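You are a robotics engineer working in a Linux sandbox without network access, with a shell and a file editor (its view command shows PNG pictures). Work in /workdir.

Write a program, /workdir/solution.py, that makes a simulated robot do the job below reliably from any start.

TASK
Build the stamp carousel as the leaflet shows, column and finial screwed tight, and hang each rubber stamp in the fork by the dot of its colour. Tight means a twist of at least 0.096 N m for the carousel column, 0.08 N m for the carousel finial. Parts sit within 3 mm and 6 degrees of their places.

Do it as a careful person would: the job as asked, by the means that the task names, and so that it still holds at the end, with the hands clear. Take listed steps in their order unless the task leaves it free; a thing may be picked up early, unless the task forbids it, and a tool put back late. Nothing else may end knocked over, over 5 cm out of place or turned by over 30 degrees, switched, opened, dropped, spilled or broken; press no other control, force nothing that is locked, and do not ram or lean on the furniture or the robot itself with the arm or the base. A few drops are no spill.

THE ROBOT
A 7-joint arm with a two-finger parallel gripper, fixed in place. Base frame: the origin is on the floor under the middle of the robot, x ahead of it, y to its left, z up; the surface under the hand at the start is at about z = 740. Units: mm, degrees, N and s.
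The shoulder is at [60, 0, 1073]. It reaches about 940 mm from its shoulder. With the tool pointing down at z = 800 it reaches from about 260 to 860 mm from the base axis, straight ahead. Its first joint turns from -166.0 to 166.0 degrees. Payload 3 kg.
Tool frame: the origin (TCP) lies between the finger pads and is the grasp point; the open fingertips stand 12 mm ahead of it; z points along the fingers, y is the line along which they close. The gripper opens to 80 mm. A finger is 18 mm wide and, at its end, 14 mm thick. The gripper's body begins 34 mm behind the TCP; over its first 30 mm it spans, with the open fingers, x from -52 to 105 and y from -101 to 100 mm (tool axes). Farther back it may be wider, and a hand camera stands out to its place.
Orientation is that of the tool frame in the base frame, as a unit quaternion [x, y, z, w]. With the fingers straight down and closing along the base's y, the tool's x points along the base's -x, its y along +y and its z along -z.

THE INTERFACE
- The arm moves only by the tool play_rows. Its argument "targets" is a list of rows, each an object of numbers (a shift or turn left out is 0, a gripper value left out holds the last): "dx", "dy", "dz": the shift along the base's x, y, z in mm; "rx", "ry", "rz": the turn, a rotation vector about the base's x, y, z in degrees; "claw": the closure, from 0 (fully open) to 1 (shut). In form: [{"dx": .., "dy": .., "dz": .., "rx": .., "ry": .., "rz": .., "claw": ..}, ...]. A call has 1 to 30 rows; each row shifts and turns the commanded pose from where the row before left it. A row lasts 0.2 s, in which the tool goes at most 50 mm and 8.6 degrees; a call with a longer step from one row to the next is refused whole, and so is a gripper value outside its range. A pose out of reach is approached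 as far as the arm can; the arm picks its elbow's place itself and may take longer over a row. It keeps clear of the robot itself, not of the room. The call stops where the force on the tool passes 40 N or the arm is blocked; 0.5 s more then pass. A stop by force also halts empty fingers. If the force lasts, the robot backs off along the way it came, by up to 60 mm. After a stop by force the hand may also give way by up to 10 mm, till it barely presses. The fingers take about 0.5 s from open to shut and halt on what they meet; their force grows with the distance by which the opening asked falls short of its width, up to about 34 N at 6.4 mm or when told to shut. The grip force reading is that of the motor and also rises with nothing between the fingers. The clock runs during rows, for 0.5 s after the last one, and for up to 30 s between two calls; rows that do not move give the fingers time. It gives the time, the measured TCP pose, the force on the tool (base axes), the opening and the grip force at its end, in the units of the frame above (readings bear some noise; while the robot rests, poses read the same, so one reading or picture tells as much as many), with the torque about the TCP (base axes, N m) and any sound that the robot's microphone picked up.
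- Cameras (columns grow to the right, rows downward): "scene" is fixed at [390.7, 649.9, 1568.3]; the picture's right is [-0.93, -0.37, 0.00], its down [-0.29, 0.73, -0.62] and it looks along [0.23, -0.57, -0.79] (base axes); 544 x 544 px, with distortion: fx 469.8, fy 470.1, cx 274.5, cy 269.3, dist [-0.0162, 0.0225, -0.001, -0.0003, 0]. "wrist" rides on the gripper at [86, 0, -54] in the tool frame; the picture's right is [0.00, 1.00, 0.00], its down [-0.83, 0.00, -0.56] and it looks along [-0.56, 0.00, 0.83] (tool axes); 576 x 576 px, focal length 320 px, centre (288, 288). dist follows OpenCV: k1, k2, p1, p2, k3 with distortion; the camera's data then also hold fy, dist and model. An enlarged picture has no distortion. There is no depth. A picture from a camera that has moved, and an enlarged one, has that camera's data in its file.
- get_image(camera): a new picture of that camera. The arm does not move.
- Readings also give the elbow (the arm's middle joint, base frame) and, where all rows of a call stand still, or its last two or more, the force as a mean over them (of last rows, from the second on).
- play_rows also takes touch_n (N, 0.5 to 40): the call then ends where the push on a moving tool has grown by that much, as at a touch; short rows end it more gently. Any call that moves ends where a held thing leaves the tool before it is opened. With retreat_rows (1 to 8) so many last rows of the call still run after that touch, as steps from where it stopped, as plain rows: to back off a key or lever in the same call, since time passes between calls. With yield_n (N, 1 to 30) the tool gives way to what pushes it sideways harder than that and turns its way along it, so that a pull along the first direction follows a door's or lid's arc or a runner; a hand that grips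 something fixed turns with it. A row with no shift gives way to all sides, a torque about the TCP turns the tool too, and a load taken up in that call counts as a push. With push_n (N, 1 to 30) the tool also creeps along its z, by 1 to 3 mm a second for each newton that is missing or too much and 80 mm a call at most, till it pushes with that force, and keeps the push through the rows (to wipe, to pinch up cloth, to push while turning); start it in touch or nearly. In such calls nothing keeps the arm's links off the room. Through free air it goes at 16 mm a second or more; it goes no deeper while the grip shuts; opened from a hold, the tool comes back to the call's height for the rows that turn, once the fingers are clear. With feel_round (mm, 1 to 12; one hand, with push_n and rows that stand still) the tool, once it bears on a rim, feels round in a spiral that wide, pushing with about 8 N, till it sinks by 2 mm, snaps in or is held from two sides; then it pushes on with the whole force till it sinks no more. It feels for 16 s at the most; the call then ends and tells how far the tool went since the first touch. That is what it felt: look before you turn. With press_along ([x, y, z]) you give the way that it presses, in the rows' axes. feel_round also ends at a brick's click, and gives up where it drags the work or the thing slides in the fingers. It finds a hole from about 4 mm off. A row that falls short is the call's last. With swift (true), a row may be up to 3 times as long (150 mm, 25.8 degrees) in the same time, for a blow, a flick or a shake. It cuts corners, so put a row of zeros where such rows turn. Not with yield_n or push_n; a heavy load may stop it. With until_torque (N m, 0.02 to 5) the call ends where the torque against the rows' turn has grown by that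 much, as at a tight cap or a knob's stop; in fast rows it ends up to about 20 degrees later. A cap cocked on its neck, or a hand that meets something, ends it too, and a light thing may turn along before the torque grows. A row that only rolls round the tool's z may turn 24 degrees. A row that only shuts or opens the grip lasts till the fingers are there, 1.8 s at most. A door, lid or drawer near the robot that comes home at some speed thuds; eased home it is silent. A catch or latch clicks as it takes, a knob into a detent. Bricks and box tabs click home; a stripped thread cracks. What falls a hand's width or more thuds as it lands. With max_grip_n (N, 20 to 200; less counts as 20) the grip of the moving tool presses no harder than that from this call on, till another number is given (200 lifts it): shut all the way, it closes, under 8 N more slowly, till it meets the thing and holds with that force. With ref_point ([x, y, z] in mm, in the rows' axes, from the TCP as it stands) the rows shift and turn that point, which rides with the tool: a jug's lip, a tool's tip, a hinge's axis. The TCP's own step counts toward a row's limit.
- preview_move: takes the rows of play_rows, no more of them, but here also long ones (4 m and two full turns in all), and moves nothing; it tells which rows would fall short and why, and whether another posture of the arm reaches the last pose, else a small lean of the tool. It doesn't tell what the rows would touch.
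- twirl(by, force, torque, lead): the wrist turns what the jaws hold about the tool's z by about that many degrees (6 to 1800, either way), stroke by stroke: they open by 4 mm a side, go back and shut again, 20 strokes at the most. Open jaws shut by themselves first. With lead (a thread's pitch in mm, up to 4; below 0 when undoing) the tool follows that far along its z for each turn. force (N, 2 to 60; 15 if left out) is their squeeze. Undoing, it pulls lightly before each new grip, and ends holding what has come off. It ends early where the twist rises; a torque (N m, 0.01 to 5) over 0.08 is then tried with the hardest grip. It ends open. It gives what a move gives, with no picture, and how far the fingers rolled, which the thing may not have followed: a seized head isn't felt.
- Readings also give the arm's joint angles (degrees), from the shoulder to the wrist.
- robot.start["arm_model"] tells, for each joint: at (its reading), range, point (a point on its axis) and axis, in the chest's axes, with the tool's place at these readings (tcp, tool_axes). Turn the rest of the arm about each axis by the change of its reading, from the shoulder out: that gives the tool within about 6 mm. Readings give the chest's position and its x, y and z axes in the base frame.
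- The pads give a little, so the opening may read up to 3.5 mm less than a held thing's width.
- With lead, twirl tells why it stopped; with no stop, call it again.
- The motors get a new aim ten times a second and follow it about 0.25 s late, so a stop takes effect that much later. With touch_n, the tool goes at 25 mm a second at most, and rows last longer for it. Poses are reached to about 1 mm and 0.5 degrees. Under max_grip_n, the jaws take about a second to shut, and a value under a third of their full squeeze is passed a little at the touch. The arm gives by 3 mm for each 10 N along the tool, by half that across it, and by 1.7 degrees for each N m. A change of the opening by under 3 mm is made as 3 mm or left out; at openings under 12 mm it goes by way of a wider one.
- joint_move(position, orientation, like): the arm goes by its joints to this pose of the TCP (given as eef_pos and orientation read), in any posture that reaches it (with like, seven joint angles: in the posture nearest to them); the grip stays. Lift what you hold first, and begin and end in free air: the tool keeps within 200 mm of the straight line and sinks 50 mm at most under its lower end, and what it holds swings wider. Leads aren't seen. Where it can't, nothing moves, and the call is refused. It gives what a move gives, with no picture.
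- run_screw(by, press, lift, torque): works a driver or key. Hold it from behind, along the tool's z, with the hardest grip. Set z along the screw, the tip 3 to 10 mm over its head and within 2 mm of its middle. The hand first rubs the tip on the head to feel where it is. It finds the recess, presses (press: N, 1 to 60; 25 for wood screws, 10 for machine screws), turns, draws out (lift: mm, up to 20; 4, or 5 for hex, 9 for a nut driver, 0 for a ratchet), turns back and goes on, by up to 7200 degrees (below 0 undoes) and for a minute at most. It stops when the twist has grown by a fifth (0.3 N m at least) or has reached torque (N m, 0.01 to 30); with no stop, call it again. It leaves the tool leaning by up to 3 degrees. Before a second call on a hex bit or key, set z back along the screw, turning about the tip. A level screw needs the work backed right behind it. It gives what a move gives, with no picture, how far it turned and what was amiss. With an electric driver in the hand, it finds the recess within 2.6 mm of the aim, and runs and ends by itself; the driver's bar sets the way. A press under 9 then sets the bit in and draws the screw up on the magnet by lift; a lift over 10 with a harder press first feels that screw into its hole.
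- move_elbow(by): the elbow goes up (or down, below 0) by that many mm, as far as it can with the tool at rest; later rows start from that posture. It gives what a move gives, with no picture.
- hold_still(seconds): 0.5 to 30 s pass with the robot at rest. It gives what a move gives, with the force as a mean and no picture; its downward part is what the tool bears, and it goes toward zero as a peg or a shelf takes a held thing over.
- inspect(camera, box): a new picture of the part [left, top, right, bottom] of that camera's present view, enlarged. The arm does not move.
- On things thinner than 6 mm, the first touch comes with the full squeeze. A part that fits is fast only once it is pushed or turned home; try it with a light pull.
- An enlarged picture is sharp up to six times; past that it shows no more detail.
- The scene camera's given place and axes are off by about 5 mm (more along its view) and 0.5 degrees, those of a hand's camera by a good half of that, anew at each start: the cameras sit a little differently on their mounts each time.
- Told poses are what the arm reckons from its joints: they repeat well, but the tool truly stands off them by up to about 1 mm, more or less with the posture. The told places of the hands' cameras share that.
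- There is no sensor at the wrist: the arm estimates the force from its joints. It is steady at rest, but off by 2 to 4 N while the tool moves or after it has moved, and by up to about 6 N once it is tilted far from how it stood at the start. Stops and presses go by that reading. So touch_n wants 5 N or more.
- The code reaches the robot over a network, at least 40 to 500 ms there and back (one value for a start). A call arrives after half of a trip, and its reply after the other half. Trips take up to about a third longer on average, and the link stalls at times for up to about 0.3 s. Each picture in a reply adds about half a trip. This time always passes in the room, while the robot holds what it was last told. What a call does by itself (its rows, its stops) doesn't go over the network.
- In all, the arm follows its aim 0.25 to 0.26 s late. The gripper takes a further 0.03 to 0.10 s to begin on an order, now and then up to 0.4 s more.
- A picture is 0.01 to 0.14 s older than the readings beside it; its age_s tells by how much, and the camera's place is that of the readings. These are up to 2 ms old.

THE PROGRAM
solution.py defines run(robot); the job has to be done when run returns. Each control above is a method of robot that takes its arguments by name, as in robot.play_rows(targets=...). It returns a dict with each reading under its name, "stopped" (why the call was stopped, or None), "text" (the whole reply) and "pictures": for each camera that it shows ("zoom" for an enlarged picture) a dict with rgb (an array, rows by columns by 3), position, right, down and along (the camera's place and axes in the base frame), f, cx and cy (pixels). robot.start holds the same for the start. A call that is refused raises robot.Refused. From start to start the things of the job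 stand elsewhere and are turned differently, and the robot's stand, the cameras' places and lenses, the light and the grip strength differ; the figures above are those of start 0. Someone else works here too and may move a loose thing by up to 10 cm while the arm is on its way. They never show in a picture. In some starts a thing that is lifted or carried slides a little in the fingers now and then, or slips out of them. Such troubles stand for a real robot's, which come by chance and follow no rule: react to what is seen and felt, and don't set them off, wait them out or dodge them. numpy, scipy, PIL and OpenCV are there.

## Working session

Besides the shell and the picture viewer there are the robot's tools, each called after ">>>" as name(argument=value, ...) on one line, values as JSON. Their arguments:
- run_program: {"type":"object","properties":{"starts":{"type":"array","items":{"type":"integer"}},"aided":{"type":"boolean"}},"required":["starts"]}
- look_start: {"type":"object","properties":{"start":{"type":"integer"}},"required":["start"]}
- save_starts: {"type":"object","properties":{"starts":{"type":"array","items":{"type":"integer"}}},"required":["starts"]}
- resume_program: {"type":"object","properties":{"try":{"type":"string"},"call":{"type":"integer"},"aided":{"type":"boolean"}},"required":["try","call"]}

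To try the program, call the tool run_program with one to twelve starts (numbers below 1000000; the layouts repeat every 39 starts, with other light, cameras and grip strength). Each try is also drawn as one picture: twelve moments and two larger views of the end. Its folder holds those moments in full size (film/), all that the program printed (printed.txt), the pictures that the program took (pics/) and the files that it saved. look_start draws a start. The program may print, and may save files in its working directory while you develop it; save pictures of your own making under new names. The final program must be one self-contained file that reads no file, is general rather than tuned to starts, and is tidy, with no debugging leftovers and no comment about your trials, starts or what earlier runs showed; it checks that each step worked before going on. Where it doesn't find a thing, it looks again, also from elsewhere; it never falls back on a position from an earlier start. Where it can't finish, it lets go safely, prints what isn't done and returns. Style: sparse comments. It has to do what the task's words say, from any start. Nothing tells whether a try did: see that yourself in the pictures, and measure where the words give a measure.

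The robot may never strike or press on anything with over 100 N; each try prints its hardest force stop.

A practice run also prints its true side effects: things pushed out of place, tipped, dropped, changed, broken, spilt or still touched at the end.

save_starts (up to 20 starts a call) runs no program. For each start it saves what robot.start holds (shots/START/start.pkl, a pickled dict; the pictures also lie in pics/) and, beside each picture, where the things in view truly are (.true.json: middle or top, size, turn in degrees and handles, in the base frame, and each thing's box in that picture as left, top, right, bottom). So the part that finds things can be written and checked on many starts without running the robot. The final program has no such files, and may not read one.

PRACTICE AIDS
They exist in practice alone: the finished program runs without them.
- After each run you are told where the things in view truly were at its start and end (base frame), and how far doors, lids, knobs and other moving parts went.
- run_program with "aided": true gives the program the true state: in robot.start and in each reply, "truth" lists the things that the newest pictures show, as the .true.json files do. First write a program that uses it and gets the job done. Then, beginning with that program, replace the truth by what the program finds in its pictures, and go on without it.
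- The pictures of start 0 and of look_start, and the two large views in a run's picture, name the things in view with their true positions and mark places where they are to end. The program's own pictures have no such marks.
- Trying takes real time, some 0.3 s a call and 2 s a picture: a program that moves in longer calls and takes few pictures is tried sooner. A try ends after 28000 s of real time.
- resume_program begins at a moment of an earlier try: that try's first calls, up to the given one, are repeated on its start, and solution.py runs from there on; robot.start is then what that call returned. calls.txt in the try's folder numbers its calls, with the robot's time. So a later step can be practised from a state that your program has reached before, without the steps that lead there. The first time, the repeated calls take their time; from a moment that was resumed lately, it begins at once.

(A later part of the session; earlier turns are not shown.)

```bash
cd /workdir && cat src/d_cell.py
```

```text
class Cell:
    """The table, what stands on it, and safe ways of moving among it."""

    def __init__(self, robot):
        self.hand = Hand(robot)
        self.arm, self.camera = self.hand.arm, self.hand.camera
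        self.table, self.top = 740.0, None
        self.leaflet, self.wheel, self.foot, self.column, self.finial, self.collar = (
            Part(kind) for kind in ("leaflet", "wheel", "foot", "column", "finial", "collar"))
        self.stamps = [Part("stamp", colour) for colour in PAINTS]
        self.parts = [self.leaflet, self.wheel, self.foot, self.column, *self.stamps, self.finial, self.collar]
        self.held, self.grasp, self.dots = None, None, None
        self.handled = 0

    def others(self, *but):
        names = {part.name for part in (*but, self.held) if part}
        return [part for part in self.parts if part.p is not None and part.name not in names]

    @property
    def assembly(self):
        return [self.foot] + [part for part in self.parts if part.fitted]

    @property
    def loose(self):
        return self.others(self.leaflet, *self.assembly)

    @property
    def front(self):
        return bearing(self.arm.base - self.foot.p)

    def seat(self, part):
        """Where a part's underside belongs, and the top of the pin that it goes over."""
        height = {"column": 0, "wheel": FLANGE_TOP, "collar": FLANGE_TOP + HUB_TOP, "finial": SPINDLE_TOP}[part.kind]
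        pin = STUD_TOP if part.kind == "column" else BOSS_TOP + COLUMN_LENGTH
        return self.foot.p + (BOSS_TOP + height) * Z, self.foot.p + pin * Z

    def fork(self, stamp, radius=SEAT_RADIUS, lift=0.0):
        """The pose of a stamp in line with its fork, label outward."""
        wheel, angle = self.wheel, self.dots.angles[stamp.colour]
        return wheel.world(radius * heading(angle) + (PLATE - KNOB_BASE + lift) * Z), wheel.R @ turn(Z, angle - 90)

    def centre_stand(self, seen):
        """Brings all of the assembly into line with a part of it that was seen."""
        if seen.kind == "wheel":
            self.wheel.p, self.wheel.R = seen.p, seen.R
        for part in self.assembly:
            if part.kind == "stamp":
                part.p, part.R = self.fork(part)
            else:
                part.p = flat(seen.p) + part.p[2] * Z

    def inland(self, point):
        """How far a point is inside the table's edge."""
        return cv2.pointPolygonTest(self.top, (float(point[0]), float(point[1])), True)

    def table_spots(self, radii, spacing, margin):
        spots = [self.arm.base + radius * heading(azimuth) + self.table * Z for radius in radii
                 for azimuth in np.arange(-120, 121, np.degrees(spacing / radius))]
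        return np.array([spot for spot in spots if self.inland(spot) > margin])

    # Clearances

    def gap(self, balls, obstacles, floor_bonus=0.0):
        least = (balls[:, 2] - balls[:, 3]).min() - self.table + floor_bonus
        for part in obstacles:
            size = {"leaflet": 330, "wheel": 110, "column": 80, "foot": 70}.get(part.kind, 45)
            near = balls[np.linalg.norm(balls[:, :3] - part.middle, axis=1) - balls[:, 3] - size < min(least, 40)]
            if len(near):
                least = min(least, (part.distance(near[:, :3]) - near[:, 3]).min())
        return least

    def room(self, p, R, width, obstacles, load=None, q=None, floor_bonus=15):
        """The least gap between the obstacles and the hand, its load (in the tool frame) and the arm."""
        fingers = FINGER_BALLS + [0, width / 2, 0, 0]
        tips = np.vstack([fingers, fingers * [1, -1, 1, 1]] + ([] if load is None else [load]))
        tips, body = (np.c_[p + balls[:, :3] @ R.T, balls[:, 3]] for balls in (tips, HAND_BALLS))
        if q is not None:
            body = np.vstack([body, self.arm.balls(q)])
        return min(self.gap(tips, obstacles, floor_bonus), self.gap(body, obstacles))

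    def load(self, grasp=None):
        grasp = grasp or self.grasp
        return None if grasp is None else np.pad(grasp.hull_points(), ((0, 0), (0, 1)))

    def slide_room(self, p, R, by, width, obstacles, load=None):
        count = 2 + int(norm(by) / 18)
        return min(self.room(p + s * by, R, width, obstacles, load) for s in np.linspace(0, 1, count))

    @staticmethod
    def slides_clear(parts, by, obstacles, margin=8):
        """Whether parts can be shifted without coming within `margin` of an obstacle, or nearer than they are."""
        points = np.vstack([part.hull_points() for part in parts])
        for other in obstacles:
            gaps = [other.distance(points + s * by).min() for s in np.linspace(0, 1, 2 + int(norm(by) / 10))]
            if min(gaps) < min(margin, gaps[0] - 1.5):
                return False
        return True

    # Moving

    def travel(self, p, R, opening=None):
        """Goes to a pose; with a load, over clear table as far as may be."""
        goal_q = self.arm.posture(p, R)
        if goal_q is None:
            raise NoWay("the pose is out of reach")
        if opening is not None:
            self.hand.jaws(opening)
        via = self.detour(p) if self.held else None
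        if via is not None:
            there, on = norm(flat(via - self.hand.p)), norm(flat(p - via))
            via_R = self.arm.forward((on * self.hand.q + there * goal_q) / (there + on))[1]
            via = via + (CLEAR_HEIGHT + 14 - min((self.load()[:, :3] @ via_R.T)[:, 2].min(), -40)) * Z
            print("   via", via)  #D
            with contextlib.suppress(NoWay):
                self.cross(via, via_R, least=25)
        self.cross(p, R)

    def detour(self, goal):
        """A point to go by so that the load passes over less that it could fall on or off, or None."""
        size = RIM_RADIUS if self.held is self.wheel else 20
        things = np.array([flat(part.middle) for part in self.loose] + [flat(self.arm.base)])
        keep_off = size + (150 if self.wheel.fitted else 70)

        def risk(a, b):
            spots = np.linspace(flat(a), flat(b), 16)
            hazard = 1 + 2 * (np.linalg.norm(spots[:, None] - things, axis=2) < size + 35).sum(1)
            hazard += 10 * (np.linalg.norm(spots - flat(self.foot.p), axis=1) < keep_off)
            hazard += [10 * (self.inland(spot) < 80) for spot in spots]
            return hazard.mean() * norm(flat(b - a))

        start = self.hand.p
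        via = min(self.table_spots(range(380, 781, 50), 50, 80), key=lambda spot: risk(start, spot) + risk(spot, goal))
        return via if risk(start, via) + risk(via, goal) + 250 < risk(start, goal) else None

    def cross(self, p, R, least=1):
        """Goes up as far as needed, across by the joints, and down to the pose."""
        hand, obstacles, load = self.hand, self.others(), self.load()
        start_p, start_R = hand.aim
        goal_q = self.arm.posture(p, R)
        if goal_q is None:
            raise NoWay("the pose is out of reach")
        if self.room(p, R, hand.width, obstacles, load, goal_q) < least:
            raise NoWay("there is no room for the hand there")
        margins = self.margins([(hand.aim, hand.q), ((p, R), goal_q)], obstacles, load)
        heights = [0] + [h for h in self.table + np.arange(100, 480, 30) if h > min(start_p[2], p[2]) + 10]
        for height, back in itertools.product(heights, (0, 70)):
            ups = [max(height - end[2], 0) * Z for end in (start_p, p)]
            ups = [up - back * unit(flat(end - self.arm.base)) * (norm(up) > 0) for up, end in zip(ups, (start_p, p))]
            from_q = self.arm.solve(start_p + ups[0], start_R, hand.q) if norm(ups[0]) else hand.q
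            to_q = self.arm.solve(p + ups[1], R, goal_q)
            if from_q is None or to_q is None:
                continue
            clear = all(self.slide_room(*end, up, hand.width, group, load) >= min(margin, 4)
                        for end, up in zip((hand.aim, (p, R)), ups) for margin, group in margins.items())
            legs = clear and self.legs(from_q, to_q, margins, load)
            if not legs:
                continue
            arrived = not norm(ups[0]) or hand.shift(ups[0])
            for q in legs[:-1]:
                arrived = arrived and hand.joints(*self.arm.forward(q)[:2], q)
            arrived = arrived and hand.joints(p + ups[1], R, to_q)
            self.check(arrived and (not norm(ups[1]) or hand.line(p, R)))
            return
        raise NoWay("no clear way leads to the pose")

    def margins(self, ends, obstacles, load):
        """The obstacles, grouped by the gap to keep: 20 mm, or a little less than there is at an end of the way."""
        groups = {}
        for other in obstacles:
            gap = min(self.room(*pose, self.hand.width, [other], load, q) for pose, q in ends)
            groups.setdefault(min(gap - 3, 20), []).append(other)
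        return groups

    def legs(self, from_q, to_q, margins, load):
        """The postures to pass through on a straight way in joint space, or None if it is not clear."""
        path = np.linspace(from_q, to_q, 3 + int((abs(to_q - from_q) * LEVERS).max() / 4))
        poses = [self.arm.forward(q)[:2] for q in path]
        tips = np.vstack([cuboid((0,), (-50, 50), (12,))] + ([] if load is None else [load[:, :3]]))
        if min((p + tips @ R.T)[:, 2].min() for p, R in poses) < self.table + CLEAR_HEIGHT:
            return None
        if any(self.room(*pose, self.hand.width, group, load, q) < margin
               for pose, q in zip(poses, path) for margin, group in margins.items()):
            return None
        spots = np.array([p for p, _ in poses])
        stray = np.linalg.norm(spots - np.linspace(spots[0], spots[-1], len(spots)), axis=1).max()
        sag = min(spots[0, 2], spots[-1, 2]) - spots[:, 2].min()
        return list(np.linspace(from_q, to_q, 2 + int(max(stray / 120, sag / 30)))[1:])

    def reach_any(self, poses):
        """Goes to the first of the poses that can be reached, and takes empty fingers out of the camera's way."""
        for p, R in poses:
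            if self.room(p, R, 80, self.others()) > 25:
                with contextlib.suppress(NoWay):
                    self.travel(p, R)
                    if not self.held and self.hand.width < 75:
                        self.hand.jaws(80)
                    return True
        return False

    def check(self, arrived=True):
        """Raises if the load is gone or a move was cut short."""
        if self.held and self.hand.width < 3:
            lost, self.held, self.grasp = self.held, None, None
            lost.forget(self.hand.p)
            raise Trouble(f"the {lost.name} slipped out of the fingers")
        if not arrived:
            raise Trouble(f"a move was cut short: {self.hand.stopped or 'it fell short'}")


class Scout(Cell):
    """Takes pictures and keeps track of where the parts are."""

    def survey(self, sideways=0.0):
        """Pictures of all of the table that lies within reach."""
        views = []
        azimuths = np.arange(-130, 131, 26) + sideways
        near = [(a, 440, 390, -8) for a in azimuths if self.inland(self.arm.base + 620 * heading(a)) > 60]
        far = [(a, 640, 335, -14) for a in azimuths + 13 if self.inland(self.arm.base + 830 * heading(a)) > 60]
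        if near and abs(self.hand.q[0] - near[0][0]) > abs(self.hand.q[0] - near[-1][0]):
            near, far = near[::-1], far[::-1]
        for azimuth, radius, height, lean in near + far[::-1]:
            p = self.arm.base + radius * heading(azimuth) + (self.table + height) * Z
            if self.reach_any([(p, tool(azimuth, lean))]):
                views.append(self.hand.picture())
        return views

    def overlook(self, point, side=0.0, height=230.0):
        """A picture of the table round a point, or none."""
        outward = bearing(point - self.arm.base)
        poses = ((flat(point) + (self.table + up) * Z - back * heading(outward), tool(outward + side, lean))
                 for up in (height, height + 80) for back, lean in ((20, -8), (70, 0), (130, 0), (190, 10), (260, 20)))
        return [self.hand.picture()] if self.reach_any(poses) else []

    def peer_under(self):
        """Pictures of what lies under the mounted wheel."""
        views = []
        for side in (-110, -55, 0, 55, 110, 180):
            away, R = heading(self.front + side), tool(self.front + side + 180)
            places = (self.foot.p + out * away + up * Z for out, up in ((165, 170), (120, 230), (70, 250)))
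            if self.reach_any((p, R) for p in places):
                views.append(self.hand.picture())
        return views

    def views_around(self, part):
        views, outward = [], bearing(part.p - self.arm.base)
        reach = norm(flat(part.p - self.arm.base))
        for side, height, lean in ((0, 300, 0), (-70, 210, 10), (0, 170, 28), (70, 210, 10), (150, 220, -25)):
            p = part.p + height * Z - 0.4 * height * heading(outward + side) * np.tan(np.radians(lean + 15))
            if self.reach_any((p - back * heading(outward), tool(outward + side, lean))
                              for back in max(reach - 780, 0) + np.array([0, 50, 100])):
                views.append(self.hand.close_up(part.world(ring(DOT_RADIUS + 10, 10))))
        return views

    def chart(self, views, floor, top, screens=()):
        return Chart(views, floor, top.min(0) - 60, top.max(0) + 60, screens)

    def first_look(self):
        pictures, scene = self.hand.robot.start["pictures"], Camera()
        views = [View(pictures["scene"], scene), View(pictures["wrist"], self.camera, self.hand.width)]
        for view in views:
            view.camera.balance([view])
        self.top = Chart(views, self.table, (-500, -1100), (1300, 1100)).top()
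        for sideways in (0, 13, 6):
            views = self.survey(sideways)
            self.camera.balance(views)
            self.top = Chart(views, self.table, (-500, -1100), (1300, 1100)).top()
            found = self.chart(views, self.table, self.top).find(self.wheel, [], self.top, least=0.25, props=False)
            if found:
                break
        else:
            raise Trouble("the wheel is not to be seen")
        self.wheel.p, self.wheel.R = found.p, found.R
        self.calibrate(views, [8, 6, 4, 3, 2, 2, 1, 1])
        self.locate(self.parts, views, props=False)
        close = self.views_around(self.wheel)
        self.calibrate(views + close, [4, 3, 2, 1.5, 1, 0.7, 0.6, 0.6])
        for part in self.others(self.wheel):
            settle(part, views, 5, others=self.others(part, self.leaflet))
        self.dots = Dots(self.wheel, close + views)
        self.search([part for part in self.parts if part.p is None])

    def calibrate(self, views, reaches):
        """Finds from the wheel how the camera sits on the hand and how high the table is."""
        rise = adjust([(self.wheel, views)], [9, 9, 0, 0, 0, 9], reaches, camera=self.camera)
        self.table += rise
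        for part in self.others(self.wheel):
            part.p = part.p + rise * Z

    def locate(self, parts, views, least=0.5, props=True):
        """Finds parts in the pictures: on the table or, failing that, on the mounted wheel."""
        screens = [points for part in self.assembly[1:] for _, points in part.pieces()]
        floors = [(self.table, self.top, screens)]
        if self.wheel.fitted:
            rim = self.wheel.world(ring(RIM_RADIUS, PLATE, 24))
            screens.append(rim)
            floors.append((rim[:, 2].mean(), np.float32(rim[:, :2]), ()))
        for part in parts:
            part.forget()
        for floor, top, screens in floors:
            chart = self.chart(views, floor, top, screens)
            for part in parts:
                if part.p is None and (floor == self.table or part.kind in ("collar", "finial")):
                    found = chart.find(part, self.others(), top, least, props and part not in (self.leaflet, self.foot))
                    if found:
                        part.p, part.R = found.p, found.R
                        if part is self.wheel and self.dots:
                            self.dots.align(part, views)
                    print("   locate", part.name, part.p, part.R[:, 2])  #D

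    def search(self, parts):
        """Looks for parts that are not where they were: near there first, then all over the table."""
        for part in parts:
            part.forget()
        near, views = next((part.lost_near for part in parts if part.lost_near is not None), None), []
        looks = [self.survey, lambda: self.survey(13)]
        if self.wheel.fitted:
            looks.insert(0, self.peer_under)
        if near is not None:
            looks.insert(0, lambda: [view for side in (-55, 0, 55) for view in self.overlook(near, side, 290)])
        for look in looks:
            if all(part.p is not None for part in parts):
                return
            views += look()
            parts += [part for part in self.astray(views) if part not in parts]
            if views:
                missing = [part for part in self.parts if part in parts and part.p is None]
                self.locate(missing, views, 0.5 if look is looks[-1] else 0.6)
        for part in parts:
            part.lost_near = None

    def find_lost(self):
        """Looks for all that has gone missing since the last search: it could lie in the hand's way."""
        self.search([part for part in self.parts if part.p is None and part.lost_near is not None])

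    def astray(self, views):
        """Forgets and returns the loose parts that the pictures ought to show in their places, but do not."""
        astray = []
        for part in self.loose:
            others = self.others(part, self.leaflet)
            showing = [view for view in views if view.holds(view.project(part.hull_points()), 15).all()
                       and len(outline(view, part, others)[0]) > 0.7 * len(outline(view, part)[0]) > 20]
            if showing:
                edge, colour = settle(part.at(part.p), showing, 4, others=others)
                if edge < 0.4 or (edge < 0.7 and colour < 0.2):
                    astray.append(part)
                    print("   astray", part.name, edge, colour)  #D
        for part in astray:
            part.forget()
        return astray

    def sight(self, part):
        """Makes sure of where a part and its neighbours are."""
        for _ in range(3):
            missing = [part] if part.p is None else self.astray(self.overlook(part.p))
            self.search(missing)
            if part.p is None:
                raise Trouble(f"the {part.name} is not to be seen")
            if part not in missing:
                return

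    def refind(self, part, span):
        """Takes a close look at a part. Returns the picture, or None if the part is not within `span`."""
        view = self.hand.close_up(part.hull_points(), span + 6)
        others = self.others(part, self.leaflet)
        if span < 4 and len(outline(view, part, others)[0]) < 15:  # hidden from here, but seen a moment ago
            return view
        trial, yaws = part.at(part.p), (-12, -6, 0, 6, 12) if part.kind == "stamp" and span > 4 else (0,)
        edge, colour = settle(trial, [view], span, yaws, others)
        if part is self.wheel:
            edge, colour = settle_wheel(trial, [view], (edge, colour), others)
        print("   refind", part.name, round(edge, 2), round(colour, 2), trial.p, trial.p - part.p)  #D
        if edge < (0.42 if colour > 0.1 else 0.48):
            return None
        part.p, part.R = trial.p, trial.R
        return view

    # The stand

    def stand_views(self, points):
        """Close-ups of the stand from all round."""
        near = [part for part in self.others(self.leaflet) if norm(flat(part.middle - self.foot.p)) < 130]
        top = max([part.hull_points()[:, 2].max() for part in near] + [self.table + 82])
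        views = []
        for side in (-75, 45, 165):
            R = tool(self.front + 180 + side)
            if self.reach_any((flat(self.foot.p) + (top + up) * Z, R) for up in (50, 90)):
                views.append(self.hand.close_up(points))
        if len(views) < 2:
            raise Trouble("the stand cannot be looked at")
        return views

    def look_at(self, part, span=6, tip=0.2):
        """The pose of a part of the stand, or None if it is not within `span` of its place."""
        points = {"wheel": ring(DOT_RADIUS + 10, 10), "column": ring(18, 50) + [COLUMN_LENGTH * Z]}.get(part.kind)
        views, trial = self.stand_views(part.world(points) if points else part.hull_points()), part.at(part.p)
        above = [other for other in self.others(part, self.leaflet)
                 if other.middle[2] > part.middle[2] or (other.kind == "stamp" and other.fitted)]
        yaws = range(-15, 19, 3) if part is self.wheel else (0,)
        seek(trial, views, span, span / 6, [turn(Z, yaw) for yaw in yaws], others=above)
        adjust([(trial, views)], [3, 3, 4, tip, tip, 8], [4, 3, 2, 1.5, 1, 0.7, 0.6, 0.6], others=above)
        edge, _ = agreement(trial, views, above)
        print("   look", part.name, round(edge, 2), trial.p, trial.p - part.p, trial.R[:, 2])  #D
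        if edge < (0.62 if part in (self.collar, self.finial) else 0.47):
            return None
        if part is self.wheel:
            self.dots.align(trial, views, above)
        return trial

    def seek_stand(self):
        """Looks all over the table for a stand that is not where it was."""
        part, floor = (self.wheel, self.wheel.p[2]) if self.wheel.fitted else (self.foot, self.table)
        for sideways in (0, 13):
            found = self.chart(self.survey(sideways), floor, self.top).find(part, self.loose, self.top, props=False)
            if found:
                if part.p is None:
                    part.p = found.p
                return self.centre_stand(found)
        raise Trouble("the stand is not to be seen")

    def find_stand(self):
        """Measures where the axis of the stand is."""
        part = self.wheel if self.wheel.fitted else self.column if self.column.fitted else self.foot
        for span in (8, 24, 10):
            if self.foot.p is None or span == 10:
                self.seek_stand()
            seen = self.look_at(part, span, 1 if part is self.wheel else 0.1)
            if seen:
                return self.centre_stand(seen)
        raise Trouble("the stand is not to be seen")
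```

```bash
cd /workdir && cat src/e_handle.py
```

```text
class Grip(typing.NamedTuple):
    """A way of taking a part: how the hand is turned and leant, and how steeply it comes in."""
    spin: float
    lean: float
    slant: float = 0.0

    def spot(self, part):
        """The height along the part at which it is gripped, and its diameter there."""
        by_shaft = part.kind == "column" and not part.upright and abs(self.lean) < 25
        return (60, 22.7) if by_shaft else GRIPS[part.kind]

    def pose(self, part):
        height, _ = self.spot(part)
        least = 1.5 + 9 * abs(heading(self.lean)).sum() + (PLATE + 1 if part.kind == "wheel" else 0)
        if part.upright:
            R, pads = part.R @ tool(self.spin - 90, self.lean), part.world(max(height, least) * Z)
        else:
            R, pads = tool(bearing(part.R[:, 2]) + self.spin, self.lean), part.world(height * Z)
            pads[2] = max(pads[2], part.lowest + least)
        return pads - 3 * R[:, 2], R

    def way_out(self, R):
        return 70 * unit(Z - self.slant * unit(flat(R[:, 2])))

    def grasp(self, part):
        p, R = self.pose(part)
        return part.at((part.p - p) @ R, R.T @ part.R)

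    @staticmethod
    def choices(part):
        """Groups of grips, the plainest first."""
        if part.upright:
            return [[Grip(spin, lean, slant) for spin in range(-165, 181, 15)]
                    for lean, slant in ((0, 0), (-12, 0), (-22, 0), (-32, 0), (-42, 0), (-52, 0), (25, 0),
                                        (-45, 1), (-60, 4))]
        if part.kind == "collar":
            return []
        return [[Grip(spin, lean, slant) for spin in spins] for spins, lean, slant in (
            ((0,), -45, 0), ((0,), -37, 0), ((0,), -52, 0), ((0,), -45, 1), ((0, 180), 0, 0), ((0, 180), -15, 0),
            ((0, 180), 15, 0), ((0, 180), -30, 0), ((180,), -45, 0), ((0, 180), 30, 0))]


def any_grip(grip, part, quick=False):
    return True


def plain_grip(grip, part, quick=False):
    return not grip.slant and grip.lean > -35


def righting_grip(grip, part, quick=False):
    """A grip with which the part can be put down upright."""
    return part.upright or (grip.spin == 0 and grip.lean < -44)


class Handler(Scout):
    """Picks parts up, measures them in the hand, puts them down and clears the way to them."""

    def workable(self, p, R, way, width, obstacles, load=None, beneath=(), margin=4):
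        """A merit for working at a pose that is entered and left along `way`, or None if that cannot be done."""
        q = self.arm.posture(p, R)
        if q is None or (beneath and self.room(p, R, width, beneath, floor_bonus=2) < 0):
            return None
        room = self.room(p, R, width, obstacles, load, q)
        if room < margin or self.arm.posture(p + way, R) is None:
            return None
        room = min(room, self.slide_room(p, R, way, width, obstacles, load))
        return None if room < margin else min(room, 16) - self.arm.strain(q)

    def grip_merit(self, part, grip, obstacles, margin=4):
        p, R = grip.pose(part)
        way, points = grip.way_out(R), part.hull_points()
        beneath = [other for other in obstacles if other.kind in ("foot", "wheel") and other.distance(points).min() < 3]
        clear = [other for other in obstacles if other not in beneath]
        merit = self.workable(p, R, way, grip.spot(part)[1] + 16, clear, None, beneath + [part], margin)
        return merit if merit is not None and self.slides_clear([part], way, clear, 0) else None

    def best_grip(self, part, suits, obstacles=None, first=False):
        """The best grip on the part for which `suits(grip, part)` holds, or None."""
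        obstacles = self.others(part) if obstacles is None else obstacles
        best = (-np.inf, None)
        for rank, group in enumerate(Grip.choices(part)):
            if best[0] > 8 - 4 * rank:
                break
            for grip in group:
                merit = self.grip_merit(part, grip, obstacles) if suits(grip, part, quick=True) else None
                if merit is not None:
                    merit -= 4 * rank + 8 * part.failed_grips.count(grip) + abs(grip.spin) / 6 * (part.kind == "stamp")
                    if merit > best[0] and suits(grip, part):
                        best = (merit, grip)
                        if first:
                            return grip
        return best[1]

    def carrying(self, p, R, grasp=None):
        """The tool pose that brings the held part to a pose."""
        grasp = grasp or self.grasp
        tool_R = R @ grasp.R.T
        return p - tool_R @ grasp.p, tool_R

    def track(self):
        self.held.p, self.held.R = self.hand.p + self.hand.R @ self.grasp.p, self.hand.R @ self.grasp.R

    def measure_grasp(self, view=None):
        """Finds how the held part sits in the fingers."""
        self.check()
        self.track()
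        hand, part = self.hand, self.held
        spins = [turn(part.R[:, 2], a) for a in (range(-21, 22, 3) if part.kind in ("wheel", "stamp") else (0,))]
        others = [self.wheel] if self.wheel.fitted and part.kind == "stamp" else []
        view, best = view or hand.close_up(part.hull_points(), 8), (0.45, None)
        for span, tips in ((0, ()), (4, range(-12, 13, 4)), (16, range(-32, 33, 4))):
            if span > 4:
                view = hand.close_up(part.hull_points(), 25)
                self.check()
            trial, R = part.at(part.p), view.hand_R
            if span:
                turns = [turn(R[:, 1], tip) @ spin for tip in tips for spin in spins]
                seek(trial, [view], span, 2, turns, R.T[::2], view.hand_p, others)
            adjust([(trial, [view])], [3, 0.6, 3, 0.7, 4, 2], [3, 2, 1.5, 1, 0.7, 0.6, 0.6], R, others)
            edge, _ = agreement(trial, [view], others)
            print("   grasp", part.name, span, round(edge, 2), (trial.p - part.p) @ R, rotvec(trial.R @ part.R.T) @ R)  #D
            if edge > best[0]:
                best = (edge + 0.03, trial)
            if best[0] > (0.63 if span else 0.8):
                break
        if best[1] is None:
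            raise Trouble(f"the {part.name} does not sit in the fingers as it should")
        self.grasp = part.at((best[1].p - hand.p) @ hand.R, hand.R.T @ best[1].R)
        self.track()
        return view

    # Picking up

    def fetch(self, part, suits):
        """Picks a part up with a grip that suits, moving it or what is in its way first if need be."""
        def handy(moved):
            lying_stamp = moved.kind == "stamp" and not moved.upright
            return self.best_grip(moved, righting_grip if lying_stamp else suits, first=True)

        for _ in range(10):
            self.sight(part)
            grip = self.best_grip(part, suits)
            print("   fetch", part.name, part.p, part.R[:, 2], grip)  #D
            if grip:
                if self.take(part, grip, suits):
                    return
            elif not self.free_up(part, handy):
                break
        raise Trouble(f"the {part.name} cannot be got at")

    def take(self, part, grip, suits=any_grip):
        """Picks the part up. Returns False if a closer look calls for another grip."""
        hand, (height, diameter), (p, R) = self.hand, grip.spot(part), grip.pose(part)
        way = grip.way_out(R)
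        part.failed_grips.append(grip)
        self.travel(p + way, R, diameter + 16)
        view = self.refind(part, 8)
        if not view:
            before = part.middle
            self.search([part])
            if part.p is None or norm(part.middle - before) > 8:
                part.failed_grips.pop()
            return False
        if part.kind == "stamp" and not part.label_known:
            read_label(part, view)
        if norm(rotvec(grip.pose(part)[1] @ R.T)) > 30 or not suits(grip, part, quick=True):
            part.failed_grips.pop()
            return False
        if self.grip_merit(part, grip, self.others(part), margin=2) is None:
            return False
        self.close_on(part, grip, way)
        part.failed_grips.pop()
        self.check(hand.shift(6 * Z, 20) and hand.shift(way, 60))
        view = self.measure_grasp()
        # The fingers centre what they hold, so a sideways offset is the camera's.
        self.camera.mount[0] -= np.clip((part.world(height * Z) - view.hand_p) @ view.hand_R[:, 1], -1, 1)
        return True

    def close_on(self, part, grip, way):
        """Comes down on a part against `way` and shuts the fingers on it."""
        def aim():
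            p, R = grip.pose(part)
            return p + max(self.table + 1 - (p + FINGER_SHAPES[0] @ R.T)[:, 2].min(), 0) * Z, R

        hand, opening, (height, diameter) = self.hand, self.hand.width, grip.spot(part)
        p, R = aim()
        self.check(hand.line(p + way, R, 70))
        reached = hand.line(p, R, 25, touch_n=12) and self.refind(part, 3)
        if reached:
            p, R = aim()
            reached = norm(p - hand.aim[0]) < 1.2 or (hand.line(p, R, 20, touch_n=12) and self.refind(part, 3))
        if not (reached and hand.shut_on(diameter)):
            hand.jaws(opening)
            hand.shift(way, 60)
            raise Trouble(f"the fingers did not close on the {part.name}")
        self.handled += 1
        self.held, self.grasp = part, part.at((part.p - hand.p) @ hand.R, hand.R.T @ part.R)
        self.grasp.p -= self.grasp.world(height * Z)[1] * Y

    # Putting down

    def let_go(self, rise=60):
        hand = self.hand
        self.track()
        hand.jaws(hand.width + 10)
        self.held, self.grasp = None, None
        self.check(hand.shift(20 * Z, 30) and hand.shift((rise - 20) * Z, 80))

    def free_spots(self, part):
        """Places on the table, away from its edge, from the stand and from all else; the nearest first."""
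        size = {"wheel": 112, "column": 85}.get(part.kind, 35)
        spots = self.table_spots(range(320, 821, 40), 40, max(size + 25, 110))
        awkward = abs(np.linalg.norm((spots - self.arm.base)[:, :2], axis=1) - 570) > 180
        gaps = np.min([other.distance(spots + 5 * Z) for other in self.others(part)], axis=0) - size
        if self.foot.p is not None and part is not self.wheel:
            gaps = np.minimum(gaps, np.linalg.norm(spots - self.foot.p, axis=1) - size - 160)
        costs = np.linalg.norm(spots - part.middle, axis=1) / 4 - np.minimum(gaps, 90) + 1000 * awkward
        return [spots[i] for i in np.argsort(costs) if gaps[i] > 22]

    def attitudes(self):
        """Ways in which the held part may be put down, the better first: as it is let go, and as it then rests."""
        kind, held = self.held.kind, DOWN @ self.grasp.R
        for goal in {"column": (X, -X, Z), "wheel": (Z,), "collar": (Z,)}.get(kind, (Z, X, -X)):
            tilt = rotvec(swing(held[:, 2], goal))
            for short in sorted({0, ROCKS.get(kind, 0) * goal[2]}):
                if 0 <= norm(tilt) - short < 63:
                    yield turn(unit(tilt), norm(tilt) - short) @ held, turn(tilt) @ held

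    def parking(self, good):
        """A pose on the table that the held part can be brought to, such that `good` holds once it rests."""
        def placed(spot, R):
            trial = self.held.at(np.zeros(3), R)
            return trial.at(spot - flat(trial.middle) - trial.lowest * Z)

        obstacles, load = self.others(), self.load()
        for (attitude, rest), spot in itertools.product(self.attitudes(), self.free_spots(self.held)[:60:3]):
            merits = {}
            for yaw in range(0, 360, 20):
                trial = placed(spot, turn(Z, yaw) @ attitude)
                pose = self.carrying(trial.p, trial.R)
                merit = self.workable(*pose, 60 * Z, 40, obstacles, load)
                if merit is not None and self.room(*pose, 40, [], floor_bonus=2) > 0:
                    merits[yaw] = merit
            for yaw in sorted(merits, key=merits.get, reverse=True)[:6]:
                if good(placed(spot, turn(Z, yaw) @ rest)):
                    return placed(spot, turn(Z, yaw) @ attitude)
        return None

    def put_down(self, good=bool):
        """Sets the held part down on a free spot, if possible one for which `good` holds."""
        part, hand = self.held, self.hand
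        goal = self.parking(good) or self.parking(bool)
        if goal is None:
            raise Trouble(f"there is no room to put the {part.name} down")
        print("   park", part.name, goal.p, goal.R[:, 2])  #D
        self.travel(*self.carrying(goal.p + 30 * Z, goal.R))
        with contextlib.suppress(Trouble):
            self.measure_grasp()
        if part is not self.held:
            raise Trouble(f"the {part.name} slipped out of the fingers")
        hand.line(*self.carrying(goal.p + 8 * Z, goal.R), 40)
        hand.line(*self.carrying(goal.p - 0.7 * Z, goal.R), 8, touch_n=7)
        self.check()
        self.let_go()
        part.p, part.R, part.label_known = goal.p, goal.R, False
        if part.R[2, 2] < 0.9995:
            self.search([part])

    def release(self):
        """Sets a held part down, right where it is if there is no better way."""
        with contextlib.suppress(Trouble):
            self.put_down()
        if self.held:
            part = self.held
            self.track()
            self.hand.shift((self.table - 3 - part.lowest) * Z, 25, touch_n=7)
            self.let_go()
            part.forget()

    # Clearing the way

    def free_up(self, part, good):
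        """Moves a part, or else what keeps the hand from it. Returns False if there is no way to."""
        def reachable(obstacles):
            return self.best_grip(part, any_grip, obstacles, first=True) or self.topple_plan(part, obstacles)

        return (self.relay(part, good) or self.make_room(part, reachable)
                or self.drag(part) or self.make_room(part, lambda obstacles: self.drag_plan(part, obstacles)))

    def relay(self, part, good=bool):
        """Moves a part to a place for which `good` holds. Returns False if there is no grip on it."""
        if part.form == "collar on edge":
            return self.topple(part)
        grip = self.best_grip(part, righting_grip) or (not part.upright and self.best_grip(part, any_grip))
        print("   relay", part.name, grip)  #D
        if grip and self.take(part, grip):
            self.put_down(good)
            if not part.upright:
                part.failed_grips.append(grip)
        return bool(grip)

    def make_room(self, part, free):
        """Moves a neighbour, the wheel or the stand so that `free(obstacles)` comes true. False if there is no way."""
        def without(group):
            return self.others(part, *group, *(self.assembly if stand in group else ()))

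        def clear(other, rest):
            if other is not stand:
                return self.relay(other, lambda moved: free(rest + [moved]))
            if self.wheel.fitted and not self.finial.fitted:
                self.take_off_wheel()
            return self.shift_stand(lambda moved: free(rest + moved))

        stand = self.foot if self.column.fitted and part.lowest < self.table + 25 else None
        near = [other for other in self.loose if other is not part and norm(other.middle - part.middle) < 300]
        near = sorted(near, key=lambda other: norm(other.middle - part.middle))[:4] + [stand] * bool(stand)
        if not free(without(near)):
            return False
        groups, enough = [group for count in range(1, 6) for group in itertools.combinations(near, count)], []
        for group in sorted(groups, key=lambda group: stand in group):
            rest = without(group)
            if not any(fewer <= set(group) for fewer in enough) and free(rest):
                enough.append(set(group))
                print("   make room", part.name, [other.name for other in group])  #D
                if any(clear(other, rest) for other in group):
                    return True
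        return False

    def take_off_wheel(self):
        for part in (self.collar, self.wheel):
            if part.fitted:
                part.fitted = False
                self.relay(part)
        raise Trouble("the wheel had to come off again")

    def topple_plan(self, part, obstacles):
        """How to nudge a collar that stands on its edge: the tool's pose and the shift, or None."""
        ways = itertools.product((0, -20, -40), range(0, 360, 45), (1, -1)) if part.form == "collar on edge" else ()
        for lean, spin, side in ways:
            R, by = tool(bearing(part.p - self.arm.base) + spin, lean), 28 * side * unit(flat(part.R[:, 2]))
            p = part.middle + 4 * Z - by - R @ [-9 * (lean < 0), 0, 12]
            if all(self.workable(end, R, 70 * Z, 0, around) is not None
                   for end, around in ((p, obstacles + [part]), (p + by, obstacles))):
                return p, R, by
        return None

    def topple(self, part):
        """Lays a collar flat. Returns False if there is no way to."""
        hand, plan = self.hand, self.topple_plan(part, self.others(part))
        print("   topple", plan and plan[2])  #D
        if plan:
            p, R, by = plan
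            self.travel(p + 70 * Z, R, 0)
            if hand.line(p, R, 25, touch_n=10):
                hand.shift(by, 15, touch_n=10)
            self.check(hand.shift(70 * Z, 60))
            self.search([part])
        return bool(plan)

    def drag_plan(self, part, obstacles):
        """How to draw a part to a better place under the fingertips: the tool's pose and the shift, or None."""
        def comfort(by):
            point = part.middle + by
            reach, gaps = norm(flat(point - self.arm.base)), [other.distance(point[None])[0] for other in obstacles]
            return min(gaps + [self.inland(point), 110]) - max(reach - 780, 420 - reach, 0) - norm(by) / 5

        height, diameter = Grip(0, 0).spot(part)
        top = 2 * part.middle - part.p if part.upright else part.world(height * Z) + diameter / 2 * Z
        spots = part.world(ring(84, PLATE, 10)) if part is self.wheel else [top]
        shifts = [length * heading(angle) for length in (45, 90) for angle in range(0, 360, 20)]
        for by in sorted(shifts, key=comfort, reverse=True):
            if part.lowest > self.table + 25 or comfort(by) < comfort(0) + 10:
                break
            if self.slides_clear([part], by, obstacles):
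                spot = max(spots, key=lambda point: point @ by)
                for lean, spin in itertools.product((0, -15, -30, -45), (0, -45, 45, -90, 90, 180)):
                    R = tool(bearing(by) + spin, lean)
                    p = spot - R @ [-9 * (lean < 0), 0, 12]
                    if (self.slide_room(p, R, by, 0, obstacles) > 6
                            and all(self.workable(end, R, 70 * Z, 0, obstacles) is not None for end in (p, p + by))):
                        return p, R, by
        return None

    def drag(self, part):
        """Draws a part that cannot be gripped along the table. Returns False if there is no way to."""
        hand, plan = self.hand, self.drag_plan(part, self.others(part))
        if plan is None:
            return False
        p, R, by = plan
        self.travel(p + 70 * Z, R, 0)
        self.check(hand.line(p + 20 * Z, R, 70))
        hand.line(p - 3 * Z, R, 15, touch_n=7)
        count = int(norm(by) / 5)
        rows = [{}] * 4 + [{"dx": by[0] / count, "dy": by[1] / count}] * count
        hand.call("play_rows", targets=rows, push_n=12, press_along=[0, 0, -1])
        print("   dragged", part.name, by, hand.p - p, hand.force, hand.stopped)  #D
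        self.check(hand.shift(80 * Z, 60))
        part.p = part.p + by
        self.search([part])
        return True

    @property
    def stand_top(self):
        return self.finial if self.finial.fitted else self.column

    def stand_hold(self, by):
        """The tool's pose for carrying the stand by its top along `by`, or None."""
        p = self.seat(self.stand_top)[0] + (GRIPS[self.stand_top.kind][0] + 5) * Z
        obstacles = self.others(*self.assembly)
        if self.slides_clear(self.assembly, by, obstacles):
            for R in (tool(self.front + 180 + spin) for spin in (0, 45, -45, 90, -90)):
                if all(self.workable(p + share * by, R, 50 * Z, 40, obstacles) is not None for share in (0, 0.5, 1)):
                    return p, R
        return None

    def shift_stand(self, good):
        """Moves the stand to a place where `good` holds for its parts. Returns False if there is none."""
        def cost(by):
            centre = self.foot.p + by
            reach = norm(flat(centre - self.arm.base))
            crowd = sum(max(190 - other.distance(centre[None] + 60 * Z)[0], 0) for other in self.others(*self.assembly))
            return norm(by) + 2 * crowd + 3 * max(reach - 700, 540 - reach, 0)

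        shifts = [length * heading(angle) for length in (60, 100, 140, 180) for angle in range(0, 360, 20)]
        for by in sorted(shifts, key=cost):
            if (self.inland(self.foot.p + by) > 130 and self.stand_hold(by)
                    and good([part.at(part.p + by) for part in self.assembly])):
                self.move_stand(self.foot.p + by)
                return True
        return False

    def move_stand(self, goal):
        """Carries the stand, just off the table, to a place."""
        hand, diameter = self.hand, GRIPS[self.stand_top.kind][1]
        self.find_stand()
        for _ in range(4):
            by = flat(goal - self.foot.p)
            hold = self.stand_hold(by)
            if hold is None:
                break
            p, R = hold
            self.travel(p + 45 * Z, R, diameter + 18)
            if hand.line(p, R, 25, touch_n=12) and hand.shut_on(diameter):
                self.bear_stand(by)
                self.centre_stand(self.foot.at(flat(hand.p)))
            hand.jaws(diameter + 18)
            self.check(hand.shift(60 * Z, 60))
            self.find_stand()
            if norm(goal - self.foot.p) < 12:
                return
        raise Trouble("the stand cannot be moved")

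    def bear_stand(self, by):
        """Shifts the gripped stand in short steps, and stops once its weight is no longer felt."""
        hand, count = self.hand, 1 + int(norm(by) / 14)
        bare = hand.force[2]
        for step in [10 * Z] + [by / count] * count:
            if not hand.shift(step, 20) or hand.force[2] > bare - 5:
                hand.shift(-flat(step) / 2, 20)
                break
        print("   stand borne", by, bare, hand.force, hand.width, hand.stopped)  #D
        hand.shift(-10 * Z, 6, touch_n=max(bare - hand.force[2], 0) + 6)
```

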